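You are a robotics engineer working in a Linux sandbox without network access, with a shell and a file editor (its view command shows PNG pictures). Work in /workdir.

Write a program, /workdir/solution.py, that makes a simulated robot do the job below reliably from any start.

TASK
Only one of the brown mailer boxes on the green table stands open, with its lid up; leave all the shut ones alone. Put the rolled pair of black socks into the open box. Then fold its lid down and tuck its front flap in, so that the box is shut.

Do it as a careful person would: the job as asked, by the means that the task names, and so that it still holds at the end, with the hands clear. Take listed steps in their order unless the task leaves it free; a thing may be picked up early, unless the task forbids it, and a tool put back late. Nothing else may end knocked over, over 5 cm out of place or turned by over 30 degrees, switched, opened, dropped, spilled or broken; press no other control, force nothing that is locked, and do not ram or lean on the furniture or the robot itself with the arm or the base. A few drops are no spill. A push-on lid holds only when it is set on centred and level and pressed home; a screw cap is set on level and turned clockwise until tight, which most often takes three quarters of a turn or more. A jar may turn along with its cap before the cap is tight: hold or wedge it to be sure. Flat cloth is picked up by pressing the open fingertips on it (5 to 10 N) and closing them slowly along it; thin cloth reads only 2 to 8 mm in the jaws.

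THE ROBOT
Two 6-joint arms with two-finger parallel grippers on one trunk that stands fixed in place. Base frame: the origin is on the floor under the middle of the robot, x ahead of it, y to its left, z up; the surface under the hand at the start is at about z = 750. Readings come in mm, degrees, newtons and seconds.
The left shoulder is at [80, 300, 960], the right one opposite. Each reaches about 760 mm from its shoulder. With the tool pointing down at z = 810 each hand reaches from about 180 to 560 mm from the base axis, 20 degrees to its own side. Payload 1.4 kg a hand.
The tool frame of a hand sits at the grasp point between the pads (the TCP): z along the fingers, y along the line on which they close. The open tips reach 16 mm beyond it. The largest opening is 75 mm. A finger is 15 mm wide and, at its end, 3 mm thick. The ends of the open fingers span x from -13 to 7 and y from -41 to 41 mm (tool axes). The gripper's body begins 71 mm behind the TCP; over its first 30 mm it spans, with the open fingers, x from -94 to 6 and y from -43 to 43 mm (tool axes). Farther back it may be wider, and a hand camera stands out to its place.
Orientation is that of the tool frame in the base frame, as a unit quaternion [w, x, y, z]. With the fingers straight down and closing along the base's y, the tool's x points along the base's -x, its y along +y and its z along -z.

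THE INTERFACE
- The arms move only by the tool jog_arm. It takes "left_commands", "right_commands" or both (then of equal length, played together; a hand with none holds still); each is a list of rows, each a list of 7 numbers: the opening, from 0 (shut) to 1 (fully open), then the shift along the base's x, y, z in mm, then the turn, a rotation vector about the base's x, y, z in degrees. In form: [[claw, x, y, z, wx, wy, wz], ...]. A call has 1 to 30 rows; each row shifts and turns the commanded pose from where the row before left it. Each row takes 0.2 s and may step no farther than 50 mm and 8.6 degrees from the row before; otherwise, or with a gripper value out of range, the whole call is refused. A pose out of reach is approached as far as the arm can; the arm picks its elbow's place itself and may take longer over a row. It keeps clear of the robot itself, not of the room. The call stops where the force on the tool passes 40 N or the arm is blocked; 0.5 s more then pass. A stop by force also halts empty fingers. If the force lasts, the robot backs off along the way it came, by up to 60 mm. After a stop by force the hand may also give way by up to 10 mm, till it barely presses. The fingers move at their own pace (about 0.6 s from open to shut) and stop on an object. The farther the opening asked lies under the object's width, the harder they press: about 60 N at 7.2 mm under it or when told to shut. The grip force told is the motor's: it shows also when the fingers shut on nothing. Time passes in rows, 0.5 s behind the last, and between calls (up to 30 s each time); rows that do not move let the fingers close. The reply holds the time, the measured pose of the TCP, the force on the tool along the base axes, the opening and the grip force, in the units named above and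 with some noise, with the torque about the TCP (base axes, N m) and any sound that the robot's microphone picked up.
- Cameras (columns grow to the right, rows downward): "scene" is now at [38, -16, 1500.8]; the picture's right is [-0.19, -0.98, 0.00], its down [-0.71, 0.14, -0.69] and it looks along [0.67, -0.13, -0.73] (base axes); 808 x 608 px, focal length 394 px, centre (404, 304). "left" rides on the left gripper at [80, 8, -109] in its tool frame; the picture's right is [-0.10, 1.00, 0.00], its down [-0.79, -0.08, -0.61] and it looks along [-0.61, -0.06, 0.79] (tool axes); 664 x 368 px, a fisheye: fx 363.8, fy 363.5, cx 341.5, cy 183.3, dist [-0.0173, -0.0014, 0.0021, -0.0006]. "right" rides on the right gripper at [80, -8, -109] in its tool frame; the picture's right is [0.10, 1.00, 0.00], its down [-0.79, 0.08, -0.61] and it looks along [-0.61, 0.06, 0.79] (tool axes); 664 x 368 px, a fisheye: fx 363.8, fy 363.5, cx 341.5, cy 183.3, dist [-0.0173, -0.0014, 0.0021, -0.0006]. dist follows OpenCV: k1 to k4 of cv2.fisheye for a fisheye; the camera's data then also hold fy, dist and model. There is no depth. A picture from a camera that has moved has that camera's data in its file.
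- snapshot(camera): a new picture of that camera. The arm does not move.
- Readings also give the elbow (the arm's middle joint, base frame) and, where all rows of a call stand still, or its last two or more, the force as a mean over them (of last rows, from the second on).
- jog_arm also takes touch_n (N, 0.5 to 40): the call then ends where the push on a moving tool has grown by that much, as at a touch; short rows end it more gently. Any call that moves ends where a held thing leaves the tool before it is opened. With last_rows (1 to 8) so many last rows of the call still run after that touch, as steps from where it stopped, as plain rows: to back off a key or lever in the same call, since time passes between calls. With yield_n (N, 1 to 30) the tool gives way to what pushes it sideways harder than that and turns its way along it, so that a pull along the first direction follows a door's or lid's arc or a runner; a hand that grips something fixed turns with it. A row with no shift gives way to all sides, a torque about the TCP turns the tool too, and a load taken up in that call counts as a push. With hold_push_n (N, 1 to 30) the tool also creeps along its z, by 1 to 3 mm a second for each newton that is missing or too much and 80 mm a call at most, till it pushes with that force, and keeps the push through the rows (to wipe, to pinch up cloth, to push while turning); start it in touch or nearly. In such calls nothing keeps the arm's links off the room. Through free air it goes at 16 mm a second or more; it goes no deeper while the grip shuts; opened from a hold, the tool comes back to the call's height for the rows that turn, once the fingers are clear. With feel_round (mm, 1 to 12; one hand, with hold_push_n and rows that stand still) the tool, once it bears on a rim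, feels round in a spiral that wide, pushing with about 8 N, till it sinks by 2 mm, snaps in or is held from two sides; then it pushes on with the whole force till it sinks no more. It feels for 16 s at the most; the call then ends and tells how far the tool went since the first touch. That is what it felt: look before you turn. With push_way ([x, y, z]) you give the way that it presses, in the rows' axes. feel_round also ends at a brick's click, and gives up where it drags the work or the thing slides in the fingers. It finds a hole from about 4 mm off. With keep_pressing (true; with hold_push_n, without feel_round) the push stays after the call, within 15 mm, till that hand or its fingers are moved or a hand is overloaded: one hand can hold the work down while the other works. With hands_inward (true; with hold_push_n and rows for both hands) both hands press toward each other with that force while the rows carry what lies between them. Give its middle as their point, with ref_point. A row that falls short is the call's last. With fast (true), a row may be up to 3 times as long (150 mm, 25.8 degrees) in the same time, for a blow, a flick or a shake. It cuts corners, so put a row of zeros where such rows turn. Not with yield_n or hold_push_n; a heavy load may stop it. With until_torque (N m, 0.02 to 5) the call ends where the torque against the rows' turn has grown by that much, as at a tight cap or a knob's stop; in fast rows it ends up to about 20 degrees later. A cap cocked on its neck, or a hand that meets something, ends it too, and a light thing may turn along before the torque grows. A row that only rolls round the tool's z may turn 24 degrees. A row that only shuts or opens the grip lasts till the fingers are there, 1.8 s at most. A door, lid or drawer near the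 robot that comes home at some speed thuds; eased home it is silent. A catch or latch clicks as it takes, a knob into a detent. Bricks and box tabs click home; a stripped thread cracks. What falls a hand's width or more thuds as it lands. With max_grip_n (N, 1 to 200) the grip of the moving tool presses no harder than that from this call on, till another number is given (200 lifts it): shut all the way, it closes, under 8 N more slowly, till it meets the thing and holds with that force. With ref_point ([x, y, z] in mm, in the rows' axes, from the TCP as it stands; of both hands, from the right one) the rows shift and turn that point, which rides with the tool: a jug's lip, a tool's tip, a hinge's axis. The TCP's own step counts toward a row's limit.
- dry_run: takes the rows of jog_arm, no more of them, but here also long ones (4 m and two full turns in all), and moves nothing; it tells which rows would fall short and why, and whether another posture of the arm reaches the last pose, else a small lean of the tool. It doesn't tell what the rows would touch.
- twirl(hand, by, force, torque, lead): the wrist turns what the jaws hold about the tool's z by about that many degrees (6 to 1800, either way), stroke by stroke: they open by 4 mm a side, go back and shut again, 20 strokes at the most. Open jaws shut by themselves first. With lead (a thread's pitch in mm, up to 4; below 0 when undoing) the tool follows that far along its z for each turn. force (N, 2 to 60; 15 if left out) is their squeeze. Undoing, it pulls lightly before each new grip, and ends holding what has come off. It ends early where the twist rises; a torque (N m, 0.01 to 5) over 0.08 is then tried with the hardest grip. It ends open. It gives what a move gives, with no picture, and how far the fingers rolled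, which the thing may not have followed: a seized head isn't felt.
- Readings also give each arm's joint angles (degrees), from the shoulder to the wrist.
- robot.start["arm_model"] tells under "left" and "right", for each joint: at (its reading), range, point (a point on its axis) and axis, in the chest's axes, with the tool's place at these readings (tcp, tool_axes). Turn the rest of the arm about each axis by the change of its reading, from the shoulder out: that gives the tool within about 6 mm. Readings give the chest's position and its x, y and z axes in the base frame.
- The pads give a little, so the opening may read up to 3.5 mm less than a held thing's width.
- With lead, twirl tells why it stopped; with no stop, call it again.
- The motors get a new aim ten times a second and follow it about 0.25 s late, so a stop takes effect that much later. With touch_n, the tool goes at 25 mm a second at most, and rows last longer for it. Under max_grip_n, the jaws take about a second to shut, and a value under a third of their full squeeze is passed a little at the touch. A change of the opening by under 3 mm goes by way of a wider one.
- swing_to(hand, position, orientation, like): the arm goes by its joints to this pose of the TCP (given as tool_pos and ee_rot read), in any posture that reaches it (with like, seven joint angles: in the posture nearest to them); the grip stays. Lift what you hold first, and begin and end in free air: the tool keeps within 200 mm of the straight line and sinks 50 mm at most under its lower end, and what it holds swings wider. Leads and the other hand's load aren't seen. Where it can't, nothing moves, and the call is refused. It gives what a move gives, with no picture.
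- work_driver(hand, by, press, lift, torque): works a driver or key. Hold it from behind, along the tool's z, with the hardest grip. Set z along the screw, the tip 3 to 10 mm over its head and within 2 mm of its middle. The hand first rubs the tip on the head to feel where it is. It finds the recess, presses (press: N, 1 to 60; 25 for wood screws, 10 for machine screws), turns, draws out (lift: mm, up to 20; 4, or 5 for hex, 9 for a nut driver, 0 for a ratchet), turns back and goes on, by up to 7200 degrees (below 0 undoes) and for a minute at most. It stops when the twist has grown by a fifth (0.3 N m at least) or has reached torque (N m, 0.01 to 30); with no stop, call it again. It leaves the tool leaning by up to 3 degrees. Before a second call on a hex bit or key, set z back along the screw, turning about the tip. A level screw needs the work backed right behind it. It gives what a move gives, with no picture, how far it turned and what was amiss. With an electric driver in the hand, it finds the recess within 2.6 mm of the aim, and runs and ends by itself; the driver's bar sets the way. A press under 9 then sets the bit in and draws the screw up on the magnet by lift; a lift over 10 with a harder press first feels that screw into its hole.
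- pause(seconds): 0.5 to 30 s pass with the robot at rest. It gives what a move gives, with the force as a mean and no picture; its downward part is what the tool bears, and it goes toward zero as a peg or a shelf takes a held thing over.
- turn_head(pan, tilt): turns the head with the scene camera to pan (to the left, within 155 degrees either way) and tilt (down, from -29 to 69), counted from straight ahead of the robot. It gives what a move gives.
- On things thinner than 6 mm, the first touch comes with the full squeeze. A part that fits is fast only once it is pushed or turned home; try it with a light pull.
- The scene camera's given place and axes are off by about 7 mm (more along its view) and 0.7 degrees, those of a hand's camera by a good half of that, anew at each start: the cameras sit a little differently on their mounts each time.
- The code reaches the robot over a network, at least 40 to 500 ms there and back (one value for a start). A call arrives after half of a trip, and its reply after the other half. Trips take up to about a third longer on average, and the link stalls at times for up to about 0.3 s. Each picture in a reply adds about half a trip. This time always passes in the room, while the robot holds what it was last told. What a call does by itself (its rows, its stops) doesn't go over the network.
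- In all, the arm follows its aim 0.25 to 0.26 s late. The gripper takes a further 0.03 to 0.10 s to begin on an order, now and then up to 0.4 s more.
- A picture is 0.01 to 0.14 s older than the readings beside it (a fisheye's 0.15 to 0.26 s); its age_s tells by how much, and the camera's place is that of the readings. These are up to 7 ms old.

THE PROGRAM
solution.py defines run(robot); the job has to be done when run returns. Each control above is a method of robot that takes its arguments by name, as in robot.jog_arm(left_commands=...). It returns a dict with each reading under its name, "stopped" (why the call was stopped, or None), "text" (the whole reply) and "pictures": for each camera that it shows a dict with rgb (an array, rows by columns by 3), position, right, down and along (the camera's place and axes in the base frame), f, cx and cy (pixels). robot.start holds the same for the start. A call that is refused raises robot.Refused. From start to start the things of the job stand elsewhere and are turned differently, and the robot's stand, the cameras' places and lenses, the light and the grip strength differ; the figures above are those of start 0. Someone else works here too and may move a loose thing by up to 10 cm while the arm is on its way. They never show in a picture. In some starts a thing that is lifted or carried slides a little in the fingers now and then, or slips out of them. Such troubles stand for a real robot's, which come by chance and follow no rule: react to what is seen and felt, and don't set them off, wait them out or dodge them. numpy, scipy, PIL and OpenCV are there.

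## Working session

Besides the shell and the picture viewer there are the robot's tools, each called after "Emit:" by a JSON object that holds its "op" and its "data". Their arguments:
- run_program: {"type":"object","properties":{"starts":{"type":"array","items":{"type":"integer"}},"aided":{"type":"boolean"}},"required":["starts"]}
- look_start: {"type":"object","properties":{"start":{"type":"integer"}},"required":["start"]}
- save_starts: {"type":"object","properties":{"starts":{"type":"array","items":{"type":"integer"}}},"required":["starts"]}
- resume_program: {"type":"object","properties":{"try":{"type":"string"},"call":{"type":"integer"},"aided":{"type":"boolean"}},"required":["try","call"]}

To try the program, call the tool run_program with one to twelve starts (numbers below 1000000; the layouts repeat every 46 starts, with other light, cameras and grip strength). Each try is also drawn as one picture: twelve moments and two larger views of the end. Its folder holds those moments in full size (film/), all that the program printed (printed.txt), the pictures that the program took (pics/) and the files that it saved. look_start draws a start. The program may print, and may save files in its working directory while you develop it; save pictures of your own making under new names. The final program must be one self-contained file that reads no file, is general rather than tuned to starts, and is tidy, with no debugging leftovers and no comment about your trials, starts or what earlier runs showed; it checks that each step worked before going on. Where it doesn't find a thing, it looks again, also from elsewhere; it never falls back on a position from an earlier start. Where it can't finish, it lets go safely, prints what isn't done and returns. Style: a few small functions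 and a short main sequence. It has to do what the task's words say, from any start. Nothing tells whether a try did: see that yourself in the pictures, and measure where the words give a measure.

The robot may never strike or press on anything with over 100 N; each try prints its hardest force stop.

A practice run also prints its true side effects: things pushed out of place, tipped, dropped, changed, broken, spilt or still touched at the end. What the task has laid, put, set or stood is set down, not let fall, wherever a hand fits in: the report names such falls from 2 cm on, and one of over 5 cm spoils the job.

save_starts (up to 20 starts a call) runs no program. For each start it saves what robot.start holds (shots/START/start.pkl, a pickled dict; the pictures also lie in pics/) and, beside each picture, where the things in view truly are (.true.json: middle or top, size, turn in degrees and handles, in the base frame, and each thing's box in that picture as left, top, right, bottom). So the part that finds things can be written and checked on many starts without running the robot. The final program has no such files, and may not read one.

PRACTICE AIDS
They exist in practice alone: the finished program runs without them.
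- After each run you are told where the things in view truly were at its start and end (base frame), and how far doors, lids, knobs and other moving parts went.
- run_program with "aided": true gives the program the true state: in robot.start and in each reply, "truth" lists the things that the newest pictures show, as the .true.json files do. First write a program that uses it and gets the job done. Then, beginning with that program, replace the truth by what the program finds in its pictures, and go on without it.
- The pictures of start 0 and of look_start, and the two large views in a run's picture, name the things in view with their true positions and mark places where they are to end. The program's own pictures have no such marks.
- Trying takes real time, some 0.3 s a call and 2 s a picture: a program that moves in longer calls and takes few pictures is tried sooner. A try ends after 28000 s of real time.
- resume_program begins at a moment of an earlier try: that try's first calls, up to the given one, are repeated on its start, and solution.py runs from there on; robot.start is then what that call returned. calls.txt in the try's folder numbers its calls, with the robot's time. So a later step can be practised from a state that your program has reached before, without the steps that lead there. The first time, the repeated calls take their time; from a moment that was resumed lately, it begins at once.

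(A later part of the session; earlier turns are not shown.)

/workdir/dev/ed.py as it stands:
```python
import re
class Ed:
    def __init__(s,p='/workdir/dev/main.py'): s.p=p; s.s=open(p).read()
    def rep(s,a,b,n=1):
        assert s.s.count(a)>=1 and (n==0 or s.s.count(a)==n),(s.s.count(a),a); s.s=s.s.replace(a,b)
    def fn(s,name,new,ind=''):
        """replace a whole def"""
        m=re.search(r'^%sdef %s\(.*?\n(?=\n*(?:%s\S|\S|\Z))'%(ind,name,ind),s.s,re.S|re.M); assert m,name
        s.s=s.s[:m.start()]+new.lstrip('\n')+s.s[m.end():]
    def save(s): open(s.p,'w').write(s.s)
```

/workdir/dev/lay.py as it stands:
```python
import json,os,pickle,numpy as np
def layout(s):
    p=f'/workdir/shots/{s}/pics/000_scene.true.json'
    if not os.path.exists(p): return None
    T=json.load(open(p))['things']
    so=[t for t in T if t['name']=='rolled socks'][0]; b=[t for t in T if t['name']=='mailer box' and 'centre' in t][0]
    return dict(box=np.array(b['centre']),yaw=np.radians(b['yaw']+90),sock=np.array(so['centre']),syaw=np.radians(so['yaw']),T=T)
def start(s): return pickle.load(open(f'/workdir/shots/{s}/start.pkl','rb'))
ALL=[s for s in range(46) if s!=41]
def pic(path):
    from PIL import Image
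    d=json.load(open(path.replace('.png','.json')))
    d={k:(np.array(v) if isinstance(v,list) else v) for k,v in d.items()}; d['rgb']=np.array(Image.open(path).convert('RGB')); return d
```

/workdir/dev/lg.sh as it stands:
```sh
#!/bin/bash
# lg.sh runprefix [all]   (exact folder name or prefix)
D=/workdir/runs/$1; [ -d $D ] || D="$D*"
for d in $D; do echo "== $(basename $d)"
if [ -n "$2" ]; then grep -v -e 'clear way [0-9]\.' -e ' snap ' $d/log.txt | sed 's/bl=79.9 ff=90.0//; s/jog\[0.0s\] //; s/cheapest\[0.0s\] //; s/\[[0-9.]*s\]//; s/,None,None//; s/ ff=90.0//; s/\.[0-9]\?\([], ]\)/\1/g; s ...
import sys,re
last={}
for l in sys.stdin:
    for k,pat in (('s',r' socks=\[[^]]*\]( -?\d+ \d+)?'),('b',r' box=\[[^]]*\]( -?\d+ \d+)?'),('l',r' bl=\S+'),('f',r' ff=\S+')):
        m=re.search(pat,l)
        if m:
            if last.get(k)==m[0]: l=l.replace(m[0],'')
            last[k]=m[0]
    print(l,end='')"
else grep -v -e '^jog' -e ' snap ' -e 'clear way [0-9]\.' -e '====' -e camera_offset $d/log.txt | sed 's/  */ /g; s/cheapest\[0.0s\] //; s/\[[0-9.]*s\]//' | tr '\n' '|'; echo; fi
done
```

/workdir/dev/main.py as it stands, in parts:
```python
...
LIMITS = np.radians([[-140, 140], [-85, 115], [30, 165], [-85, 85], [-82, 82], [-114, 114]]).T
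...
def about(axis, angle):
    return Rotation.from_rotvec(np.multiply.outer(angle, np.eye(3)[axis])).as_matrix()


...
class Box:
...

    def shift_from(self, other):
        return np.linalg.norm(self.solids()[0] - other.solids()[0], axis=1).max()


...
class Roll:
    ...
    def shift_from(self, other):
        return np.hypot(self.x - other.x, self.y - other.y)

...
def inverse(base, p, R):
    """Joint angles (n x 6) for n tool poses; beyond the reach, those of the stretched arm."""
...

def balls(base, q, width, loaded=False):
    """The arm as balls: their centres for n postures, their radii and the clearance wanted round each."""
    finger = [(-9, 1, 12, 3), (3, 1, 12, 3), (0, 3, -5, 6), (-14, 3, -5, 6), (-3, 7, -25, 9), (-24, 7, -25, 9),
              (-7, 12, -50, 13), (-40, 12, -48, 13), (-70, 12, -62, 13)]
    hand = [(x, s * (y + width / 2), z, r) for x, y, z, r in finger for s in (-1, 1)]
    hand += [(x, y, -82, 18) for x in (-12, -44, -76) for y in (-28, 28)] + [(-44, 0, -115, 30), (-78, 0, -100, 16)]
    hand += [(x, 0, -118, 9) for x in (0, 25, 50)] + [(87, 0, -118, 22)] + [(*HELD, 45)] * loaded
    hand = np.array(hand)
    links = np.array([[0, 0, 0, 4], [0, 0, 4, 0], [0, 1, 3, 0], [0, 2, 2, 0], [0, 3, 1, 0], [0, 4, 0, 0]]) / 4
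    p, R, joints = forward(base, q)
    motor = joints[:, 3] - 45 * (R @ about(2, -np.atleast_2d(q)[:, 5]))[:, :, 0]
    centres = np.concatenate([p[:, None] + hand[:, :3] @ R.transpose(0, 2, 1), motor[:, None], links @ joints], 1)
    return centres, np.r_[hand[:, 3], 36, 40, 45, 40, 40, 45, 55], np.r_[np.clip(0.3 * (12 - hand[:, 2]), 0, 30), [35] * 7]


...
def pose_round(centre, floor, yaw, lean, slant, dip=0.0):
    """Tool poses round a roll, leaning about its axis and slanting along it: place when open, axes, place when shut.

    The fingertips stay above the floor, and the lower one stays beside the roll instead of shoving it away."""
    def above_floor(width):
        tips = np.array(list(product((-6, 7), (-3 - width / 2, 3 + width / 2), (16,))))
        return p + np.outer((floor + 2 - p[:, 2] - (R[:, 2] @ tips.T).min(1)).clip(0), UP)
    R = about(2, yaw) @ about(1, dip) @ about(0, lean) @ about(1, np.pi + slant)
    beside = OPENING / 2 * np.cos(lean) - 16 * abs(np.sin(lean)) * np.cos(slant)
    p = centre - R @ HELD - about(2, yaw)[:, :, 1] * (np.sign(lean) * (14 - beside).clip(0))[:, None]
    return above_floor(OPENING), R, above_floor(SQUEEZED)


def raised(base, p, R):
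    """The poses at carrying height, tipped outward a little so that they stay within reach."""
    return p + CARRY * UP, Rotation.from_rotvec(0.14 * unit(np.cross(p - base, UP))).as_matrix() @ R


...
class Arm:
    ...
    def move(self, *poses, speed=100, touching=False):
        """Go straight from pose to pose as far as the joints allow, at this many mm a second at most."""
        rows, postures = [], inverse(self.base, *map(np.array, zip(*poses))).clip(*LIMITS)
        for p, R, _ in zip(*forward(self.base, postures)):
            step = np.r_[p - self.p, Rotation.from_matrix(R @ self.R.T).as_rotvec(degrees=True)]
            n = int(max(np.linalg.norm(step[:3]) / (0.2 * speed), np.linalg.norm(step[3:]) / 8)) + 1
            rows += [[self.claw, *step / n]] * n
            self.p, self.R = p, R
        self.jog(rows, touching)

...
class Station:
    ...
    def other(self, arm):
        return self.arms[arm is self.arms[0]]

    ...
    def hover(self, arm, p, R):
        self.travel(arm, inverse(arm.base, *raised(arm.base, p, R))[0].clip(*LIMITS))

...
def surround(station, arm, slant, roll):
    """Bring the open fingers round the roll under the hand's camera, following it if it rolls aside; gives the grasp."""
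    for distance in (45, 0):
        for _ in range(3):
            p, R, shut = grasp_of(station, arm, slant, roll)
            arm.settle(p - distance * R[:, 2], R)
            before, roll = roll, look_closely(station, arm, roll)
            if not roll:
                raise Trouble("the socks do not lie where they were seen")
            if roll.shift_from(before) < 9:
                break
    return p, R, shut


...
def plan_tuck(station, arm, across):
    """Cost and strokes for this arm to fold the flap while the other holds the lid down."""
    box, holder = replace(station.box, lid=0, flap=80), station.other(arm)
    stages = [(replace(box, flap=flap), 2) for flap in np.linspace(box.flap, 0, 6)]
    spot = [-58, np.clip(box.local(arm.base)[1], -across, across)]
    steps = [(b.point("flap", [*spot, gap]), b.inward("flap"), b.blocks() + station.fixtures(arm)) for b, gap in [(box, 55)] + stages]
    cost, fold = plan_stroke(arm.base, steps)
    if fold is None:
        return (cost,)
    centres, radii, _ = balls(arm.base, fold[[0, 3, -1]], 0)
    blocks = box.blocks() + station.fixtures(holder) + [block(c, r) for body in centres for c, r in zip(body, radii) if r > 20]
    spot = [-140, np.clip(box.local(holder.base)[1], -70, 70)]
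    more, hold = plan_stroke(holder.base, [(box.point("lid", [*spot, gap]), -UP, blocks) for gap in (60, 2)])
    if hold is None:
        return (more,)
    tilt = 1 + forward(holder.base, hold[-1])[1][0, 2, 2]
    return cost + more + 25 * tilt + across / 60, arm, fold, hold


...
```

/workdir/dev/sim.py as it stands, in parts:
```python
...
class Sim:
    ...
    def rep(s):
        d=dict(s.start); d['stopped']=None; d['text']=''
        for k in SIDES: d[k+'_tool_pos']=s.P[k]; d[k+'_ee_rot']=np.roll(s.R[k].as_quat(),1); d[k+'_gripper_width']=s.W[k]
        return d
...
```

```bash
cd /workdir/dev; python3 t41.py 023 2>&1 | tail -30 | cut -c1-330; ./lg.sh 023_start18 all | head -70 | cut -c1-200
```

```text
023_start11 l z.in=0.74 z.z=-0.67 fiterr=0: (-7 h20 e8 f9 s0) THUD (-0 h19 e9 f0 s0) |
023_start12 r z.in=0.44 z.z=-0.86 fiterr=4: (-8 h25 e12 f10 s0) (-2 h24 e14 f4 s0) THUD (2 h24 e17 f0 s0) |
023_start16 l z.in=0.83 z.z=-0.54 fiterr=2: (-5 h18 e6 f7 s0) THUD (1 h18 e7 f0 s0) |
023_start17 r z.in=0.81 z.z=-0.58 fiterr=5: (-7 h19 e9 f17 s0) (-1 h18 e10 f9 s0) (5 h17 e11 f1 s1) (11 h17 e12 f0 s7) (18 h17 e11 f0 s14) |
023_start19 l z.in=0.72 z.z=-0.68 fiterr=5: (-4 h19 e7 f7 s0) THUD (2 h18 e8 f0 s0) |
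023_start20 THUD |
023_start7 l z.in=0.83 z.z=-0.54 fiterr=4: (-6 h19 e8 f11 s0) (-0 h18 e9 f4 s1) THUD (4 h18 e12 f0 s2) |
== 023_start18
fit_box 592 -73 -134 lid 80 flap 86 [99 32 100]
#3 l t=6 n=3 at=[398 301 917] err=[0 0 -2] 0 q=[0 18 95 59 0 0] F=[5 0 1] w=75 bl=79 box=[588 -78 792] -135 0 socks=[773 302 780] -28 0
#4 l t=8 n=6 at=[235 420 978] err=[3 2 0] 0 q=[34 -14 114 68 0 0] F=[3 1 1] w=75
#5 r t=9 n=3 at=[305 -297 916] err=[0 0 -3] 0 q=[0 -2 118 56 0 0] F=[2 -1 0] w=75
#6 r t=12 n=7 at=[232 -418 975] err=[0 0 -3] 0 q=[-35 -14 115 69 0 0] F=[1 0 -1] w=75
fit_box 591 -73 -134 lid 79 flap 87 [99 33 100]
find_box ========
find_roll [778 305 773] 152 local [-135 401 23]
take the socks to the box 4.3
choose_grasp left -48
reach the socks 4.1
#12 l t=29 n=26 at=[749 309 947] err=[-3 2 1] 0 q=[-3 54 60 -2 -6 47] F=[-10 0 0] w=75
#13 l t=31 n=7 at=[686 320 817] err=[-2 0 -8] 1 q=[-3 53 86 -18 -5 47] F=[6 0 -1] w=75
camera_offset [0 -3 1]
fit_roll 0.60 [763 306 785] 154
fit_roll 0.80 [762 307 785] 154
fit_roll 0.84 [776 309 778] 165
align [-2 3 5]
close_in ========
reach the socks 4.9
#16 l t=37 n=6 at=[741 310 834] err=[1 3 7] 0 q=[-4 64 61 -5 -11 44] F=[-7 1 0] w=75 socks=[787 328 776]
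#17 l t=38 n=2 at=[740 306 823] err=[3 2 12] 1 q=[-5 65 61 -7 -11 44] F=[0 0 2] w=75 socks=[788 330 777]
camera_offset [0 -3 2]
fit_roll 0.65 [794 328 778] 155
fit_roll 0.84 [796 328 778] 155
fit_roll 0.95 [792 333 772] 153
reach the socks 5.9
#20 l t=43 n=4 at=[752 334 814] err=[3 0 10] 1 q=[0 67 65 -16 0 56] F=[0 0 2] w=75
#21 l t=44 n=1 at=[752 336 813] err=[3 -1 9] 0 q=[0 67 65 -15 1 57] F=[-1 0 1] w=75 o=[232 -419 985]
camera_offset [0 -3 1]
fit_roll 0.61 [778 340 780] 156
fit_roll 0.75 [777 340 780] 156
fit_roll 0.80 [783 338 777] 158
reach the socks 4.9
#24 l t=49 n=2 at=[738 340 794] err=[-3 -1 -14] 1 q=[1 66 65 -11 0 51] F=[-2 0 -3] w=75
#25 l t=50 n=3 at=[743 340 813] err=[-4 -1 -15] 0 q=[1 65 62 -7 0 51] F=[0 0 -2] w=75
camera_offset [0 -3 2]
fit_roll 0.62 [778 340 782] 157
fit_roll 0.74 [779 340 782] 157
fit_roll 0.78 [784 339 779] 161
reach the socks 5.4
#28 l t=56 n=7 at=[784 345 808] err=[10 0 35] 4 q=[0 82 30 7 -5 51] F=[-14 0 6] w=75 socks=[800 322 774]
#29 l t=57 n=2 at=[776 343 784] err=[0 0 -4] 0 q=[0 81 39 -1 -5 51] F=[13 0 -1] w=75 socks=[807 322 774]
camera_offset [0 -3 2]
fit_roll 0.54 [801 337 780] 157
fit_roll 0.72 [797 337 780] 157
fit_roll 0.85 [801 336 779] 156
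reach the socks 8.5
#32 l t=61 n=2 at=[791 340 804] err=[0 1 8] 0 q=[-1 81 38 -5 -4 57] F=[-16 1 4] w=75 socks=[824 330 774]
#33 l t=63 n=1 at=[793 340 798] err=[0 2 7] 0 q=[0 83 36 -5 -3 57] F=[-11 1 2] w=75 o=[232 -419 985] socks=[823 327 774]
camera_offset [0 -3 2]
fit_roll 0.59 [820 338 779] 154
fit_roll 0.73 [819 338 779] 153
fit_roll 0.88 [821 338 778] 154
reach the socks 13.2
#36 l t=67 n=1 at=[796 340 795] err=[-1 2 3] 0 q=[-1 85 34 -6 -3 60] F=[-17 0 4] w=75 o=[232 -419 985] socks=[824 325 774]
#37 l t=68 n=1 at=[800 340 804] err=[1 2 9] 1 q=[0 85 32 -5 -3 60] F=[-3 0 0] w=75 o=[232 -419 985] socks=[833 332 775]
camera_offset [0 -4 1]
fit_roll 0.61 [833 342 777] 155
fit_roll 0.73 [828 340 779] 150
fit_roll 0.84 [831 341 778] 153
#40 l t=73 n=7 at=[803 339 792] err=[15 1 50] 5 q=[-1 89 29 -6 -3 60] F=[1 0 5] w=74 socks=[846 343 777]
#41 l t=79 n=8 at=[795 336 762] err=[7 -1 20] 2 q=[-1 90 30 -6 -3 61] F=[5 0 1] w=0 socks=[875 371 778]
#42 l t=81 n=4 at=[795 336 762] err=[7 -1 20] 2 q=[-1 90 30 -6 -3 61] F=[0 0 1] w=0 socks=[860 357 775]
#43 l t=83 n=8 at=[739 336 766] err=[-3 -1 -14] 1 q=[-1 71 70 -26 -3 61] F=[9 0 -4] w=0
#44 l t=86 n=8 at=[744 340 795] err=[1 2 -3] 0 q=[-1 68 70 -26 -3 61] F=[6 0 -2] w=75
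#45 l t=88 n=4 at=[744 340 795] err=[1 2 -3] 0 q=[-1 68 70 -26 -3 61] F=[5 0 -2] w=75
reach the socks 1.5
#46 l t=90 n=5 at=[706 344 814] err=[-1 -1 -7] 0 q=[6 62 59 12 18 40] F=[-5 -2 0] w=75Exception ignored on flushing sys.stdout:
BrokenPipeError: [Errno 32] Broken pipe
```

```bash
cd /workdir/dev; ./lg.sh 023_start17 all | sed -n '/stow_socks/,$p' | cut -c1-200
```

```text
stow_socks ========
make_room ========
reach behind the lid 0.2
sweep the lid down 2.1
#48 l t=98 n=13 at=[576 258 982] err=[-2 1 2] 0 q=[9 45 51 60 56 43] F=[-11 -4 -2] w=0
fit_box 622 -18 -45 lid 80 flap 86 [97 13 100]
 #51 !! ['heard: thud'] None
#51 l t=106 n=23 at=[564 111 930] err=[1 0 -3] 1 q=[-13 48 51 56 36 42] F=[12 -1 2] w=0 ff=80 bl=0 box=[621 -12 792] -46 0
fit_box 619 -20 -46 lid 0 flap 82 [100 4 99]
fold_lid ========
reach the front flap 3.6
#55 l t=120 n=24 at=[573 41 906] err=[0 1 0] 0 q=[-22 48 56 50 0 -92] F=[-6 4 -1] w=0
#56 r t=123 n=10 at=[457 -179 893] err=[2 -2 5] 0 q=[4 15 116 17 -21 54] F=[-1 0 1] w=0
fit_box 621 -18 -46 lid 0 flap 81 [100 2 91]
#59 l t=128 n=6 at=[574 39 852] err=[0 0 4] 0 q=[-22 54 57 47 1 -90] F=[2 0 1] w=0
#60 l t=130 n=8 at=[584 28 842] err=[19 -3 38] 5 q=[-23 54 62 37 2 -90] F=[3 0 9] w=0 ff=79 box=[631 -21 792] -46 0 socks=[570 -18 780]
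#61 r t=136 n=24 at=[495 -140 779] err=[-4 -5 -2] 1 q=[6 42 126 -37 -29 67] F=[-1 -3 4] w=0 ff=23
#62 r t=137 n=1 at=[498 -136 777] err=[-5 -6 -4] 1 q=[6 43 125 -37 -28 67] F=[-4 -4 2] w=0 o=[584 28 850] ff=16
#63 r t=137 n=1 at=[502 -132 776] err=[-6 -7 -6] 1 q=[7 43 123 -36 -28 67] F=[-8 -4 4] w=0 o=[584 28 850] ff=9
#64 r t=138 n=1 at=[507 -128 775] err=[-6 -8 -6] 1 q=[7 44 122 -35 -27 67] F=[-5 -4 2] w=0 o=[584 28 850] ff=0 box=[632 -21 792] -46 0 socks=[571 -18 780]
#65 r t=139 n=1 at=[512 -125 775] err=[-6 -10 -6] 2 q=[8 44 120 -35 -27 68] F=[-8 -4 4] w=0 o=[587 29 850] box=[637 -18 792] -46 0 socks=[575 -16 780]
#66 r t=140 n=1 at=[518 -121 775] err=[-5 -10 -6] 2 q=[8 45 119 -34 -26 68] F=[-8 -5 4] w=0 o=[590 31 850] box=[643 -14 792] -46 0 socks=[580 -12 780]
#67 r t=144 n=18 at=[452 -176 881] err=[-2 0 -6] 0 q=[5 16 117 16 -21 54] F=[-2 0 -3] w=0
#68 l t=146 n=4 at=[570 42 897] err=[-1 2 -8] 0 q=[-23 48 58 49 -1 -92] F=[-1 1 -2] w=0 box=[642 -14 792] -46 0
#69 r t=148 n=10 at=[233 -416 974] err=[0 1 -4] 0 q=[-34 -14 115 68 0 0] F=[2 0 -1] w=0
#70 l t=152 n=17 at=[235 419 979] err=[3 1 1] 0 q=[34 -14 114 68 0 -1] F=[1 -1 0] w=0
fit_box 641 -20 -46 lid -2 flap 0 [99 0 100]
tuck_flap ========
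PRINT The socks are in the box and the box is shut.
```

```bash
cd /workdir/dev; cat t30.py; cat hands.py; cat mont.py; ls ../runs/023_start18/pics | grep png | head -20 | tr '\n' ' '
```

```text
from hands import *
run='../runs/'+sys.argv[1]; want=list(map(int,sys.argv[2:]))
ims=[]
for k,(f,v,a,t,aw) in enumerate(hands(run)):
    if k>max(want): break
    if k not in want: continue
    g=Roll(*t,np.arctan2(-a.axes[0,1],a.axes[1,1]))
    m,r,b=max(((*fit_roll(v,b,g),b) for b in v.blacks),key=lambda f:f[0]); print(k,f[-12:-9],t,r.centre-t,np.degrees(r.yaw)%180,m,100*np.array(v.shares(r.solids(),b,14)),'cam',v.place)
    for im in v.picture['rgb'][:,:,::-1].copy(),np.dstack([(b*v.seen+1)*127]*3).astype(np.uint8):
        cs,_=cv2.findContours(v.draw(r.solids()),cv2.RETR_LIST,cv2.CHAIN_APPROX_NONE); cv2.drawContours(im,cs,-1,(0,0,255),1)
        cv2.putText(im,str(k),(175,20),0,0.7,(255,255,0),2); cv2.circle(im,tuple(v.pixels(t).astype(int)),3,(0,255,0),-1)
        ims.append(im[:280,170:510])
while len(ims)%4: ims.append(ims[0]*0)
cv2.imwrite('/workdir/pics/a.png',np.vstack([np.hstack(ims[i:i+4]) for i in range(0,len(ims),4)]))
import sys
from snaps import *
def hands(run):
    """hand pictures of a run, placed as the program does, with arm and true roll centre"""
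    F=sorted(glob.glob(run+'/pics/*_left.png')); L=open(run+'/log.txt').read().split('\n')
    cam=np.array([80,8,-109.]); A=np.array([[-0.10,1,0],[-0.79,-0.08,-0.61],[-0.61,-0.06,0.79]]).T; A=Rotation.from_matrix(A).as_matrix()
    dark=View(pic(F[0])).dark; k=1
    for l in L:
        if 'snap left' in l:
            m=re.search(r'socks=\[(.*?)\],(\S+?),',l); f=F[k]; k+=1
            if not m: continue
            v=View(pic(f)); a=Arm.__new__(Arm); a.axes=v.axes@A.T; a.at=v.place-a.axes@cam; a.width=75
            dark=np.minimum(dark,v.dark); v=v.shifted(camera_offset(v,dark,a.fingers()))
            yield f,v.without(a.fingers(2) + [a.at + (CORNERS * [50, 70, 12] + [-44, 0, -74]) @ a.axes.T]),a,np.array(m[1].split(','),float),m[2]=='None'
import sys,glob
from PIL import Image, ImageDraw
# mont.py cols scale l,t,r,b files...
cols=int(sys.argv[1]); sc=float(sys.argv[2]); crop=None if sys.argv[3]=='-' else tuple(map(int,sys.argv[3].split(','))); F=sys.argv[4:]
ims=[]
for f in F:
    im=Image.open(f).convert('RGB')
    if crop and im.size[1]>400: im=im.crop(crop)
    im=im.resize((int(im.size[0]*sc),int(im.size[1]*sc)),Image.LANCZOS); ImageDraw.Draw(im).text((2,2),f[-28:],fill=(255,0,0)); ims.append(im)
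w=max(i.size[0] for i in ims);h=max(i.size[1] for i in ims)
M=Image.new('RGB',(w*cols,h*((len(ims)+cols-1)//cols)))
for i,im in enumerate(ims): M.paste(im,((i%cols)*w,(i//cols)*h))
M.save('/workdir/pics/a.png')
000_left.png 000_right.png 000_scene.png 002_scene.png 011_scene.png 013_scene.png 018_left.png 023_left.png 028_left.png 033_left.png 038_left.png 043_left.png 048_left.png 062_left.png 068_scene.png 070_scene.png 075_left.png 082_scene.png 084_scene.png 089_left.png 
```

```bash
cd /workdir/dev; python3 t30.py 023_start18 0 1 2 3 4 5 2>&1 | tail
```

```text
0 018 [773. 302. 780.] [ 3.2  7.  -0.6] 166.49018777266045 0.8424764 [ 91.9   7.7 100. ] cam [565.7 379.7 832.5]
1 023 [788. 330. 777.] [ 1.4  3.8 -4.6] 152.76019236285782 0.95524716 [ 97.9   2.4 100. ] cam [615.4 356.1 834.1]
2 028 [788. 330. 777.] [-6.1  8.3  0.5] 158.24059788580377 0.7989519 [86.3  6.7 98.5] cam [639.2 410.  823.4]
3 033 [788. 330. 777.] [-3.5  9.1  1.8] 160.45508451798506 0.7784772 [ 83.9   6.4 100. ] cam [626.7 407.1 827.9]
4 038 [807. 322. 774.] [-9.7  7.2  5. ] 140.76489803176585 0.8347386 [93.6 11.1 96.2] cam [659.  402.2 803.7]
5 043 [823. 327. 774.] [-6.9  5.7  5. ] 141.57000116467205 0.8502048 [93.5  9.6 97.8] cam [676.6 407.2 809.3]
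```

View /workdir/pics/a.png

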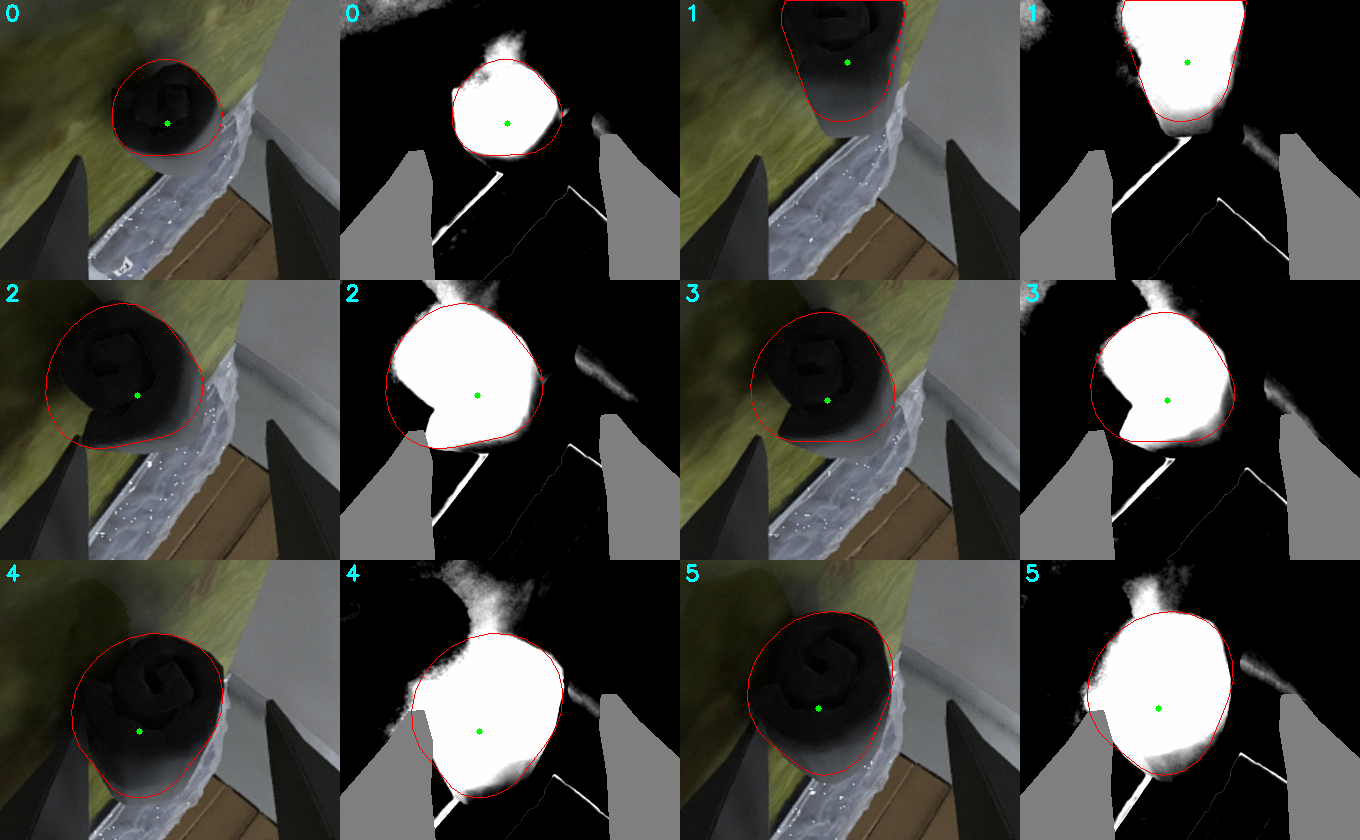

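```bash
cd /workdir/dev; cat > e16.py <<'E'
from ed import *
e=Ed()
e.rep('''def balls(base''','''def nearest(base, p, R):
    """Postures within the joints' ranges that come near these tool poses."""
    q = inverse(base, p, R)
    return (q + np.outer((LIMITS[0, 2] - q[:, 2]).clip(0), [0, -0.5, 1, -0.5, 0, 0])).clip(*LIMITS)


def balls(base''')
e.rep('inverse(self.base, *map(np.array, zip(*poses))).clip(*LIMITS)','nearest(self.base, *map(np.array, zip(*poses)))')
e.rep('inverse(arm.base, *raised(arm.base, p, R))[0].clip(*LIMITS)','nearest(arm.base, *raised(arm.base, p, R))[0]')
e.rep('''    def shift_from(self, other):
        return np.hypot(self.x - other.x, self.y - other.y)
''','''    def shift_from(self, other, lengthwise=1.0):
        """How far it lies from the other; the part along its axis counts with the given weight."""
        return np.linalg.norm((self.centre - other.centre) @ about(2, self.yaw) * [lengthwise, 1, 0])
''')
e.rep('if roll.shift_from(before) < 9:','if roll.shift_from(before, lengthwise=0.4) < 10:')
e.rep('(14 - beside)','(17 - beside)')
e.rep('spot = [-58,','spot = [-54,')
e.save()
E
python3 e16.py; OMP_NUM_THREADS=1 python3 sim.py 8 18 27 2>&1 | tail; cat main.py dbg.py > ../solution.py
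```

```text
18  335 7s
27  362 8s
```

Emit:
{"op": "run_program", "data": {"starts": [18,26,39,34,22,37,64,23], "aided": true}}

```text
start 18: the program ran to its end; ended at 179 s after 72 calls; force stops 0; side effects: none; picture: runs/024_start18/film.png
truly, at the start (base frame, mm): rolled socks middle [773.0, 302.0, 780.0], turned -28.0 degrees; mailer box top [587.0, -78.0, 753.0], turned -135.0 degrees; mailer box lid middle [675.0, -166.0, 979.0], turned to 79.9 degrees (shut 0.0, open 112.0); front flap middle [649.0, -140.0, 1166.0], turned to 90.0 degrees (shut 0.0, open 90.0); bagged grey top middle [345.0, -473.0, 783.0], turned -136.0 degrees; bagged light blue top middle [323.0, -495.0, 798.0], turned -133.0 degrees; bagged black top middle [370.0, -488.0, 764.0], turned -137.0 degrees; dust flap middle [534.0, -261.0, 971.0], turned to 0.0 degrees (shut 0.0, open 60.0); bagged rainbow top middle [335.0, -563.0, 815.0], turned -138.0 degrees; mailer box middle [588.0, -78.0, 792.0], turned -135.0 degrees; bagged orange sweatshirt middle [534.0, -647.0, 775.0], turned -138.0 degrees; bagged yellow top middle [510.0, -688.0, 797.0], turned -147.0 degrees
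truly, at the end (base frame, mm): rolled socks middle [609.0, -47.0, 780.0]; mailer box lid middle [592.0, -80.0, 832.0], turned to -0.0 degrees (shut 0.0, open 112.0); front flap middle [488.0, 26.0, 793.0], turned to 0.1 degrees (shut 0.0, open 90.0); bagged light blue top middle [323.0, -495.0, 798.0], turned -133.0 degrees; bagged grey top middle [345.0, -473.0, 783.0], turned -136.0 degrees; bagged rainbow top middle [335.0, -563.0, 815.0], turned -138.0 degrees; bagged black top middle [370.0, -488.0, 764.0], turned -137.0 degrees; dust flap middle [474.0, -199.0, 798.0], turned to 1.0 degrees (shut 0.0, open 60.0); bagged yellow top middle [510.0, -688.0, 797.0], turned -147.0 degrees; bagged orange sweatshirt middle [534.0, -647.0, 775.0], turned -138.0 degrees
truly, parts that move: mailer box lid turns from 0 (shut) to 112 (open) degrees: 79.9 at the start, -0 to 79.9 on the way, -0 at the end; front flap turns from 0 (shut) to 90 (open) degrees: 90 at the start, 0.1 to 90 on the way, 0.1 at the end; dust flap turns from 0 (shut) to 60 (open) degrees: 0 at the start, 0 to 1 on the way, 1 at the end; dust flap turns from 0 (shut) to 60 (open) degrees: 0 at the start, 0 to 0.3 on the way, 0.3 at the end; dust flap turns from 0 (shut) to 60 (open) degrees: 0 at the start, 0 to 0.3 on the way, 0.3 at the end; front flap turns from 0 (shut) to 90 (open) degrees: 90 at the start, 90 to 90 on the way, 90 at the end; front flap turns from 0 (shut) to 90 (open) degrees: 0 at the start, 0 to 0 on the way, 0 at the end; front flap turns from 0 (shut) to 90 (open) degrees: 90 at the start, 89.9 to 90 on the way, 89.9 at the end
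The socks are in the box and the box is shut.

start 26: the program ran to its end; ended at 159 s after 73 calls; force stops 0; side effects: none; picture: runs/024_start26/film.png
truly, at the start (base frame, mm): rolled socks middle [771.0, 261.0, 780.0], turned 37.0 degrees; mailer box top [538.0, -100.0, 753.0], turned -135.0 degrees; mailer box lid middle [626.0, -188.0, 979.0], turned to 79.9 degrees (shut 0.0, open 112.0); front flap middle [600.0, -162.0, 1166.0], turned to 90.0 degrees (shut 0.0, open 90.0); dust flap middle [485.0, -283.0, 971.0], turned to 0.0 degrees (shut 0.0, open 60.0); bagged grey top middle [274.0, -473.0, 783.0], turned -136.0 degrees; bagged light blue top middle [252.0, -495.0, 798.0], turned -133.0 degrees; bagged black top middle [299.0, -488.0, 764.0], turned -137.0 degrees; bagged rainbow top middle [264.0, -563.0, 815.0], turned -138.0 degrees; mailer box middle [539.0, -100.0, 792.0], turned -135.0 degrees; bagged orange sweatshirt middle [464.0, -647.0, 775.0], turned -138.0 degrees; bagged yellow top middle [440.0, -688.0, 797.0], turned -147.0 degrees
truly, at the end (base frame, mm): rolled socks middle [574.0, -108.0, 777.0]; mailer box lid middle [539.0, -101.0, 832.0], turned to -0.0 degrees (shut 0.0, open 112.0); front flap middle [435.0, 4.0, 793.0], turned to 0.1 degrees (shut 0.0, open 90.0); bagged light blue top middle [252.0, -495.0, 798.0], turned -133.0 degrees; bagged grey top middle [274.0, -473.0, 783.0], turned -136.0 degrees; bagged rainbow top middle [264.0, -563.0, 815.0], turned -138.0 degrees; bagged black top middle [299.0, -488.0, 764.0], turned -137.0 degrees; dust flap middle [422.0, -221.0, 798.0], turned to 0.9 degrees (shut 0.0, open 60.0); bagged yellow top middle [440.0, -688.0, 797.0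], turned -147.0 degrees; bagged orange sweatshirt middle [464.0, -647.0, 775.0], turned -138.0 degrees
truly, parts that move: mailer box lid turns from 0 (shut) to 112 (open) degrees: 79.9 at the start, -0 to 79.9 on the way, -0 at the end; front flap turns from 0 (shut) to 90 (open) degrees: 90 at the start, 0.1 to 90 on the way, 0.1 at the end; dust flap turns from 0 (shut) to 60 (open) degrees: 0 at the start, 0 to 0.9 on the way, 0.9 at the end; dust flap turns from 0 (shut) to 60 (open) degrees: 0 at the start, 0 to 0.1 on the way, 0.1 at the end; dust flap turns from 0 (shut) to 60 (open) degrees: 0 at the start, 0 to 0.3 on the way, 0.3 at the end; front flap turns from 0 (shut) to 90 (open) degrees: 90 at the start, 90 to 90 on the way, 90 at the end; front flap turns from 0 (shut) to 90 (open) degrees: 0 at the start, 0 to 0 on the way, 0 at the end; front flap turns from 0 (shut) to 90 (open) degrees: 90 at the start, 90 to 90 on the way, 90 at the end
The socks are in the box and the box is shut.

start 39: the program ran to its end; ended at 191 s after 73 calls; force stops 0; side effects: none; picture: runs/024_start39/film.png
truly, at the start (base frame, mm): rolled socks middle [740.0, 359.0, 780.0], turned 53.0 degrees; mailer box top [500.0, 35.0, 753.0], turned -131.0 degrees; mailer box lid middle [595.0, -47.0, 979.0], turned to 79.9 degrees (shut 0.0, open 112.0); front flap middle [566.0, -22.0, 1166.0], turned to 90.0 degrees (shut 0.0, open 90.0); dust flap middle [461.0, -152.0, 971.0], turned to 0.0 degrees (shut 0.0, open 60.0); bagged grey top middle [345.0, -473.0, 783.0], turned -136.0 degrees; bagged light blue top middle [323.0, -495.0, 798.0], turned -133.0 degrees; bagged black top middle [370.0, -488.0, 764.0], turned -137.0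 degrees; bagged rainbow top middle [335.0, -563.0, 815.0], turned -138.0 degrees; mailer box middle [501.0, 34.0, 792.0], turned -131.0 degrees; dust flap middle [679.0, 101.0, 971.0], turned to 0.0 degrees (shut 0.0, open 60.0); bagged orange sweatshirt middle [534.0, -647.0, 775.0], turned -138.0 degrees; bagged yellow top middle [510.0, -688.0, 797.0], turned -147.0 degrees
truly, at the end (base frame, mm): rolled socks middle [535.0, -17.0, 777.0]; mailer box lid middle [502.0, 34.0, 832.0], turned to -0.0 degrees (shut 0.0, open 112.0); front flap middle [389.0, 131.0, 793.0], turned to 0.1 degrees (shut 0.0, open 90.0); bagged light blue top middle [323.0, -495.0, 798.0], turned -133.0 degrees; bagged grey top middle [345.0, -473.0, 783.0], turned -136.0 degrees; bagged rainbow top middle [335.0, -563.0, 815.0], turned -138.0 degrees; bagged black top middle [370.0, -488.0, 764.0], turned -137.0 degrees; dust flap middle [394.0, -95.0, 798.0], turned to 0.9 degrees (shut 0.0, open 60.0); bagged yellow top middle [510.0, -688.0, 797.0], turned -147.0 degrees; bagged orange sweatshirt middle [534.0, -647.0, 775.0], turned -138.0 degrees
truly, parts that move: mailer box lid turns from 0 (shut) to 112 (open) degrees: 79.9 at the start, -0 to 79.9 on the way, -0 at the end; front flap turns from 0 (shut) to 90 (open) degrees: 90 at the start, -0 to 90 on the way, 0.1 at the end; dust flap turns from 0 (shut) to 60 (open) degrees: 0 at the start, 0 to 0.3 on the way, 0.3 at the end; dust flap turns from 0 (shut) to 60 (open) degrees: 0 at the start, 0 to 0 on the way, 0 at the end; dust flap turns from 0 (shut) to 60 (open) degrees: 0 at the start, 0 to 0.9 on the way, 0.9 at the end; dust flap turns from 0 (shut) to 60 (open) degrees: 0.1 at the start, 0.1 to 0.3 on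 the way, 0.3 at the end; dust flap turns from 0 (shut) to 60 (open) degrees: 0.4 at the start, 0.4 to 0.4 on the way, 0.4 at the end; dust flap turns from 0 (shut) to 60 (open) degrees: 0.4 at the start, 0.4 to 0.4 on the way, 0.4 at the end
The socks are in the box and the box is shut.

start 34: the program ran to its end; ended at 161 s after 70 calls; force stops 0; side effects: none; picture: runs/024_start34/film.png
truly, at the start (base frame, mm): rolled socks middle [730.0, 247.0, 780.0], turned -67.0 degrees; mailer box top [544.0, -35.0, 753.0], turned -135.0 degrees; mailer box lid middle [633.0, -124.0, 979.0], turned to 79.9 degrees (shut 0.0, open 112.0); front flap middle [606.0, -97.0, 1166.0], turned to 90.0 degrees (shut 0.0, open 90.0); dust flap middle [491.0, -219.0, 971.0], turned to 0.0 degrees (shut 0.0, open 60.0); bagged grey top middle [345.0, -473.0, 783.0], turned -136.0 degrees; bagged light blue top middle [323.0, -495.0, 798.0], turned -133.0 degrees; bagged black top middle [370.0, -488.0, 764.0], turned -137.0 degrees; bagged rainbow top middle [335.0, -563.0, 815.0], turned -138.0 degrees; mailer box middle [545.0, -36.0, 792.0], turned -135.0 degrees; bagged orange sweatshirt middle [534.0, -647.0, 775.0], turned -138.0 degrees; bagged yellow top middle [510.0, -688.0, 797.0], turned -147.0 degrees; dust flap middle [728.0, 18.0, 971.0], turned to 0.0 degrees (shut 0.0, open 60.0)
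truly, at the end (base frame, mm): rolled socks middle [555.0, -76.0, 780.0]; mailer box lid middle [543.0, -31.0, 832.0], turned to -0.0 degrees (shut 0.0, open 112.0); front flap middle [441.0, 77.0, 793.0], turned to 0.1 degrees (shut 0.0, open 90.0); bagged light blue top middle [323.0, -495.0, 798.0], turned -133.0 degrees; bagged grey top middle [345.0, -473.0, 783.0], turned -136.0 degrees; bagged rainbow top middle [335.0, -563.0, 815.0], turned -138.0 degrees; bagged black top middle [370.0, -488.0, 764.0], turned -137.0 degrees; dust flap middle [423.0, -148.0, 798.0], turned to 1.0 degrees (shut 0.0, open 60.0); bagged yellow top middle [510.0, -688.0, 797.0], turned -147.0 degrees; bagged orange sweatshirt middle [534.0, -647.0, 775.0], turned -138.0 degrees
truly, parts that move: mailer box lid turns from 0 (shut) to 112 (open) degrees: 79.9 at the start, -0 to 79.9 on the way, -0 at the end; front flap turns from 0 (shut) to 90 (open) degrees: 90 at the start, -0 to 90 on the way, 0.1 at the end; dust flap turns from 0 (shut) to 60 (open) degrees: 0 at the start, 0 to 0.1 on the way, 0.1 at the end; dust flap turns from 0 (shut) to 60 (open) degrees: 0 at the start, 0 to 0.1 on the way, 0.1 at the end; dust flap turns from 0 (shut) to 60 (open) degrees: 0 at the start, 0 to 1 on the way, 1 at the end; front flap turns from 0 (shut) to 90 (open) degrees: 90 at the start, 90 to 90 on the way, 90 at the end; front flap turns from 0 (shut) to 90 (open) degrees: 0 at the start, 0 to 0 on the way, 0 at the end; front flap turns from 0 (shut) to 90 (open) degrees: 90 at the start, 89.9 to 90 on the way, 89.9 at the end
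The socks are in the box and the box is shut.

start 22: the program ran to its end; ended at 176 s after 71 calls; force stops 0; side effects: none; picture: runs/024_start22/film.png
truly, at the start (base frame, mm): rolled socks middle [713.0, 151.0, 780.0], turned -112.0 degrees; mailer box top [540.0, -154.0, 753.0], turned -139.0 degrees; mailer box lid middle [623.0, -248.0, 979.0], turned to 79.9 degrees (shut 0.0, open 112.0); front flap middle [598.0, -220.0, 1166.0], turned to 90.0 degrees (shut 0.0, open 90.0); dust flap middle [476.0, -334.0, 971.0], turned to 0.0 degrees (shut 0.0, open 60.0); mailer box middle [541.0, -155.0, 792.0], turned -139.0 degrees; bagged grey top middle [274.0, -544.0, 783.0], turned -136.0 degrees; dust flap middle [727.0, -113.0, 971.0], turned to 0.0 degrees (shut 0.0, open 60.0); bagged black top middle [299.0, -559.0, 764.0], turned -137.0 degrees; bagged light blue top middle [252.0, -566.0, 798.0], turned -133.0 degrees; bagged rainbow top middle [264.0, -634.0, 815.0], turned -138.0 degrees
truly, at the end (base frame, mm): rolled socks middle [469.0, -134.0, 780.0]; mailer box lid middle [541.0, -155.0, 832.0], turned to -0.0 degrees (shut 0.0, open 112.0); front flap middle [443.0, -43.0, 793.0], turned to 0.1 degrees (shut 0.0, open 90.0); bagged light blue top middle [252.0, -566.0, 798.0], turned -133.0 degrees; bagged grey top middle [274.0, -544.0, 783.0], turned -136.0 degrees; bagged rainbow top middle [264.0, -634.0, 815.0], turned -138.0 degrees; bagged black top middle [299.0, -559.0, 764.0], turned -137.0 degrees; dust flap middle [417.0, -267.0, 798.0], turned to 1.0 degrees (shut 0.0, open 60.0); bagged orange sweatshirt middle [464.0, -718.0, 775.0], turned -138.0 degrees; bagged yellow top middle [440.0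, -759.0, 797.0], turned -147.0 degrees
truly, parts that move: mailer box lid turns from 0 (shut) to 112 (open) degrees: 79.9 at the start, -0 to 79.9 on the way, -0 at the end; front flap turns from 0 (shut) to 90 (open) degrees: 90 at the start, 0.1 to 90 on the way, 0.1 at the end; dust flap turns from 0 (shut) to 60 (open) degrees: 0 at the start, 0 to 0.3 on the way, 0.3 at the end; dust flap turns from 0 (shut) to 60 (open) degrees: 0 at the start, 0 to 0.1 on the way, 0.1 at the end; dust flap turns from 0 (shut) to 60 (open) degrees: 0 at the start, 0 to 1 on the way, 1 at the end; front flap turns from 0 (shut) to 90 (open) degrees: 90 at the start, 90 to 90 on the way, 90 at the end; front flap turns from 0 (shut) to 90 (open) degrees: 0 at the start, 0 to 0 on the way, 0 at the end; front flap turns from 0 (shut) to 90 (open) degrees: 90 at the start, 90 to 90 on the way, 90 at the end
The socks are in the box and the box is shut.

start 37: the program ran to its end; ended at 195 s after 84 calls; force stops 0; side effects: none; picture: runs/024_start37/film.png
truly, at the start (base frame, mm): rolled socks middle [720.0, 291.0, 780.0], turned 63.0 degrees; mailer box top [538.0, -29.0, 753.0], turned -135.0 degrees; mailer box lid middle [627.0, -117.0, 979.0], turned to 79.9 degrees (shut 0.0, open 112.0); front flap middle [600.0, -90.0, 1166.0], turned to 90.0 degrees (shut 0.0, open 90.0); dust flap middle [485.0, -212.0, 971.0], turned to 0.0 degrees (shut 0.0, open 60.0); bagged grey top middle [380.0, -509.0, 783.0], turned -136.0 degrees; bagged light blue top middle [359.0, -530.0, 798.0], turned -133.0 degrees; bagged black top middle [405.0, -524.0, 764.0], turned -137.0 degrees; bagged rainbow top middle [370.0, -599.0, 815.0], turned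 -138.0 degrees; mailer box middle [539.0, -30.0, 792.0], turned -135.0 degrees; bagged orange sweatshirt middle [570.0, -683.0, 775.0], turned -138.0 degrees; dust flap middle [722.0, 24.0, 971.0], turned to 0.0 degrees (shut 0.0, open 60.0)
truly, at the end (base frame, mm): rolled socks middle [490.0, -8.0, 777.0]; mailer box lid middle [541.0, -30.0, 832.0], turned to -0.0 degrees (shut 0.0, open 112.0); front flap middle [435.0, 75.0, 793.0], turned to 0.1 degrees (shut 0.0, open 90.0); bagged light blue top middle [359.0, -530.0, 798.0], turned -133.0 degrees; bagged grey top middle [380.0, -509.0, 783.0], turned -136.0 degrees; bagged rainbow top middle [370.0, -599.0, 815.0], turned -138.0 degrees; bagged black top middle [405.0, -524.0, 764.0], turned -137.0 degrees; dust flap middle [424.0, -150.0, 798.0], turned to 1.0 degrees (shut 0.0, open 60.0)
truly, parts that move: mailer box lid turns from 0 (shut) to 112 (open) degrees: 79.9 at the start, -0 to 79.9 on the way, -0 at the end; front flap turns from 0 (shut) to 90 (open) degrees: 90 at the start, -0 to 90 on the way, 0.1 at the end; dust flap turns from 0 (shut) to 60 (open) degrees: 0 at the start, 0 to 0.2 on the way, 0.2 at the end; dust flap turns from 0 (shut) to 60 (open) degrees: 0 at the start, 0 to 0.2 on the way, 0.2 at the end; dust flap turns from 0 (shut) to 60 (open) degrees: 0 at the start, 0 to 1 on the way, 1 at the end; dust flap turns from 0 (shut) to 60 (open) degrees: 0.3 at the start, 0.3 to 0.3 on the way, 0.3 at the end; dust flap turns from 0 (shut) to 60 (open) degrees: 0.3 at the start, 0.3 to 0.4 on the way, 0.4 at the end; dust flap turns from 0 (shut) to 60 (open) degrees: 0.4 at the start, 0.4 to 0.4 on the way, 0.4 at the end
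The socks are in the box and the box is shut.

start 64: the program ran to its end; ended at 269 s after 113 calls; force stops 0; side effects: none; picture: runs/024_start64/film.png
truly, at the start (base frame, mm): rolled socks middle [773.0, 302.0, 780.0], turned -28.0 degrees; mailer box top [587.0, -78.0, 753.0], turned -135.0 degrees; mailer box lid middle [675.0, -166.0, 979.0], turned to 79.9 degrees (shut 0.0, open 112.0); front flap middle [649.0, -140.0, 1166.0], turned to 90.0 degrees (shut 0.0, open 90.0); bagged grey top middle [345.0, -473.0, 783.0], turned -136.0 degrees; bagged light blue top middle [323.0, -495.0, 798.0], turned -133.0 degrees; bagged black top middle [370.0, -488.0, 764.0], turned -137.0 degrees; dust flap middle [534.0, -261.0, 971.0], turned to 0.0 degrees (shut 0.0, open 60.0); bagged rainbow top middle [335.0, -563.0, 815.0], turned -138.0 degrees; mailer box middle [588.0, -78.0, 792.0], turned -135.0 degrees; bagged orange sweatshirt middle [534.0, -647.0, 775.0], turned -138.0 degrees; bagged yellow top middle [510.0, -688.0, 797.0], turned -147.0 degrees
truly, at the end (base frame, mm): rolled socks middle [615.0, -47.0, 780.0]; mailer box lid middle [595.0, -82.0, 832.0], turned to -0.0 degrees (shut 0.0, open 112.0); front flap middle [491.0, 25.0, 793.0], turned to 0.1 degrees (shut 0.0, open 90.0); bagged light blue top middle [323.0, -495.0, 798.0], turned -133.0 degrees; bagged grey top middle [345.0, -473.0, 783.0], turned -136.0 degrees; bagged rainbow top middle [335.0, -563.0, 815.0], turned -138.0 degrees; bagged black top middle [370.0, -488.0, 764.0], turned -137.0 degrees; dust flap middle [476.0, -200.0, 798.0], turned to 0.9 degrees (shut 0.0, open 60.0); bagged yellow top middle [510.0, -688.0, 797.0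], turned -147.0 degrees; bagged orange sweatshirt middle [534.0, -647.0, 775.0], turned -138.0 degrees
truly, parts that move: mailer box lid turns from 0 (shut) to 112 (open) degrees: 79.9 at the start, -0 to 79.9 on the way, -0 at the end; front flap turns from 0 (shut) to 90 (open) degrees: 90 at the start, -0 to 90 on the way, 0.1 at the end; dust flap turns from 0 (shut) to 60 (open) degrees: 0 at the start, 0 to 0.9 on the way, 0.9 at the end; dust flap turns from 0 (shut) to 60 (open) degrees: 0 at the start, 0 to 0.3 on the way, 0.3 at the end; dust flap turns from 0 (shut) to 60 (open) degrees: 0 at the start, 0 to 0.2 on the way, 0.2 at the end; front flap turns from 0 (shut) to 90 (open) degrees: 90 at the start, 90 to 90 on the way, 90 at the end; front flap turns from 0 (shut) to 90 (open) degrees: 0 at the start, 0 to 0 on the way, 0 at the end; front flap turns from 0 (shut) to 90 (open) degrees: 90 at the start, 90 to 90 on the way, 90 at the end
stow_socks: the socks do not lie where they were seen
The socks are in the box and the box is shut.

start 23: the program ran to its end; ended at 174 s after 69 calls; force stops 0; side effects: none; picture: runs/024_start23/film.png
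truly, at the start (base frame, mm): rolled socks middle [372.0, 161.0, 780.0], turned -109.0 degrees; mailer box top [581.0, -42.0, 753.0], turned -45.0 degrees; mailer box lid middle [669.0, 47.0, 979.0], turned to 79.9 degrees (shut 0.0, open 112.0); front flap middle [642.0, 20.0, 1166.0], turned to 90.0 degrees (shut 0.0, open 90.0); bagged navy top middle [488.0, 455.0, 782.0], turned -43.0 degrees; dust flap middle [528.0, 142.0, 971.0], turned to 0.0 degrees (shut 0.0, open 60.0); bagged checked shirt middle [517.0, 504.0, 763.0], turned -44.0 degrees; mailer box middle [581.0, -41.0, 792.0], turned -45.0 degrees; dust flap middle [764.0, -95.0, 971.0], turned to 0.0 degrees (shut 0.0, open 60.0); front flap middle [663.0, 649.0, 877.0], turned to 0.0 degrees (shut 0.0, open 90.0); front flap middle [661.0, 643.0, 961.0], turned to 0.0 degrees (shut 0.0, open 90.0); front flap middle [664.0, 647.0, 793.0], turned to 0.0 degrees (shut 0.0, open 90.0)
truly, at the end (base frame, mm): rolled socks middle [544.0, -82.0, 777.0]; mailer box top [590.0, -42.0, 753.0], turned -45.0 degrees; mailer box lid middle [591.0, -41.0, 832.0], turned to -0.0 degrees (shut 0.0, open 112.0); front flap middle [486.0, -145.0, 793.0], turned to 0.1 degrees (shut 0.0, open 90.0); bagged navy top middle [488.0, 455.0, 782.0], turned -43.0 degrees; bagged checked shirt middle [517.0, 504.0, 763.0], turned -44.0 degrees; dust flap middle [474.0, 80.0, 798.0], turned to 0.9 degrees (shut 0.0, open 60.0)
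truly, parts that move: mailer box lid turns from 0 (shut) to 112 (open) degrees: 79.9 at the start, -0 to 79.9 on the way, -0 at the end; front flap turns from 0 (shut) to 90 (open) degrees: 90 at the start, 90 to 90 on the way, 90 at the end; dust flap turns from 0 (shut) to 60 (open) degrees: 0 at the start, 0 to 0.1 on the way, 0.1 at the end; dust flap turns from 0 (shut) to 60 (open) degrees: 0 at the start, 0 to 0 on the way, 0 at the end; front flap turns from 0 (shut) to 90 (open) degrees: 0 at the start, 0 to 0 on the way, 0 at the end; front flap turns from 0 (shut) to 90 (open) degrees: 0 at the start, 0 to 0 on the way, 0 at the end; front flap turns from 0 (shut) to 90 (open) degrees: 0 at the start, 0 to 0 on the way, 0 at the end; front flap turns from 0 (shut) to 90 (open) degrees: 0 at the start, 0 to 0 on the way, 0 at the end
The socks are in the box and the box is shut.
```

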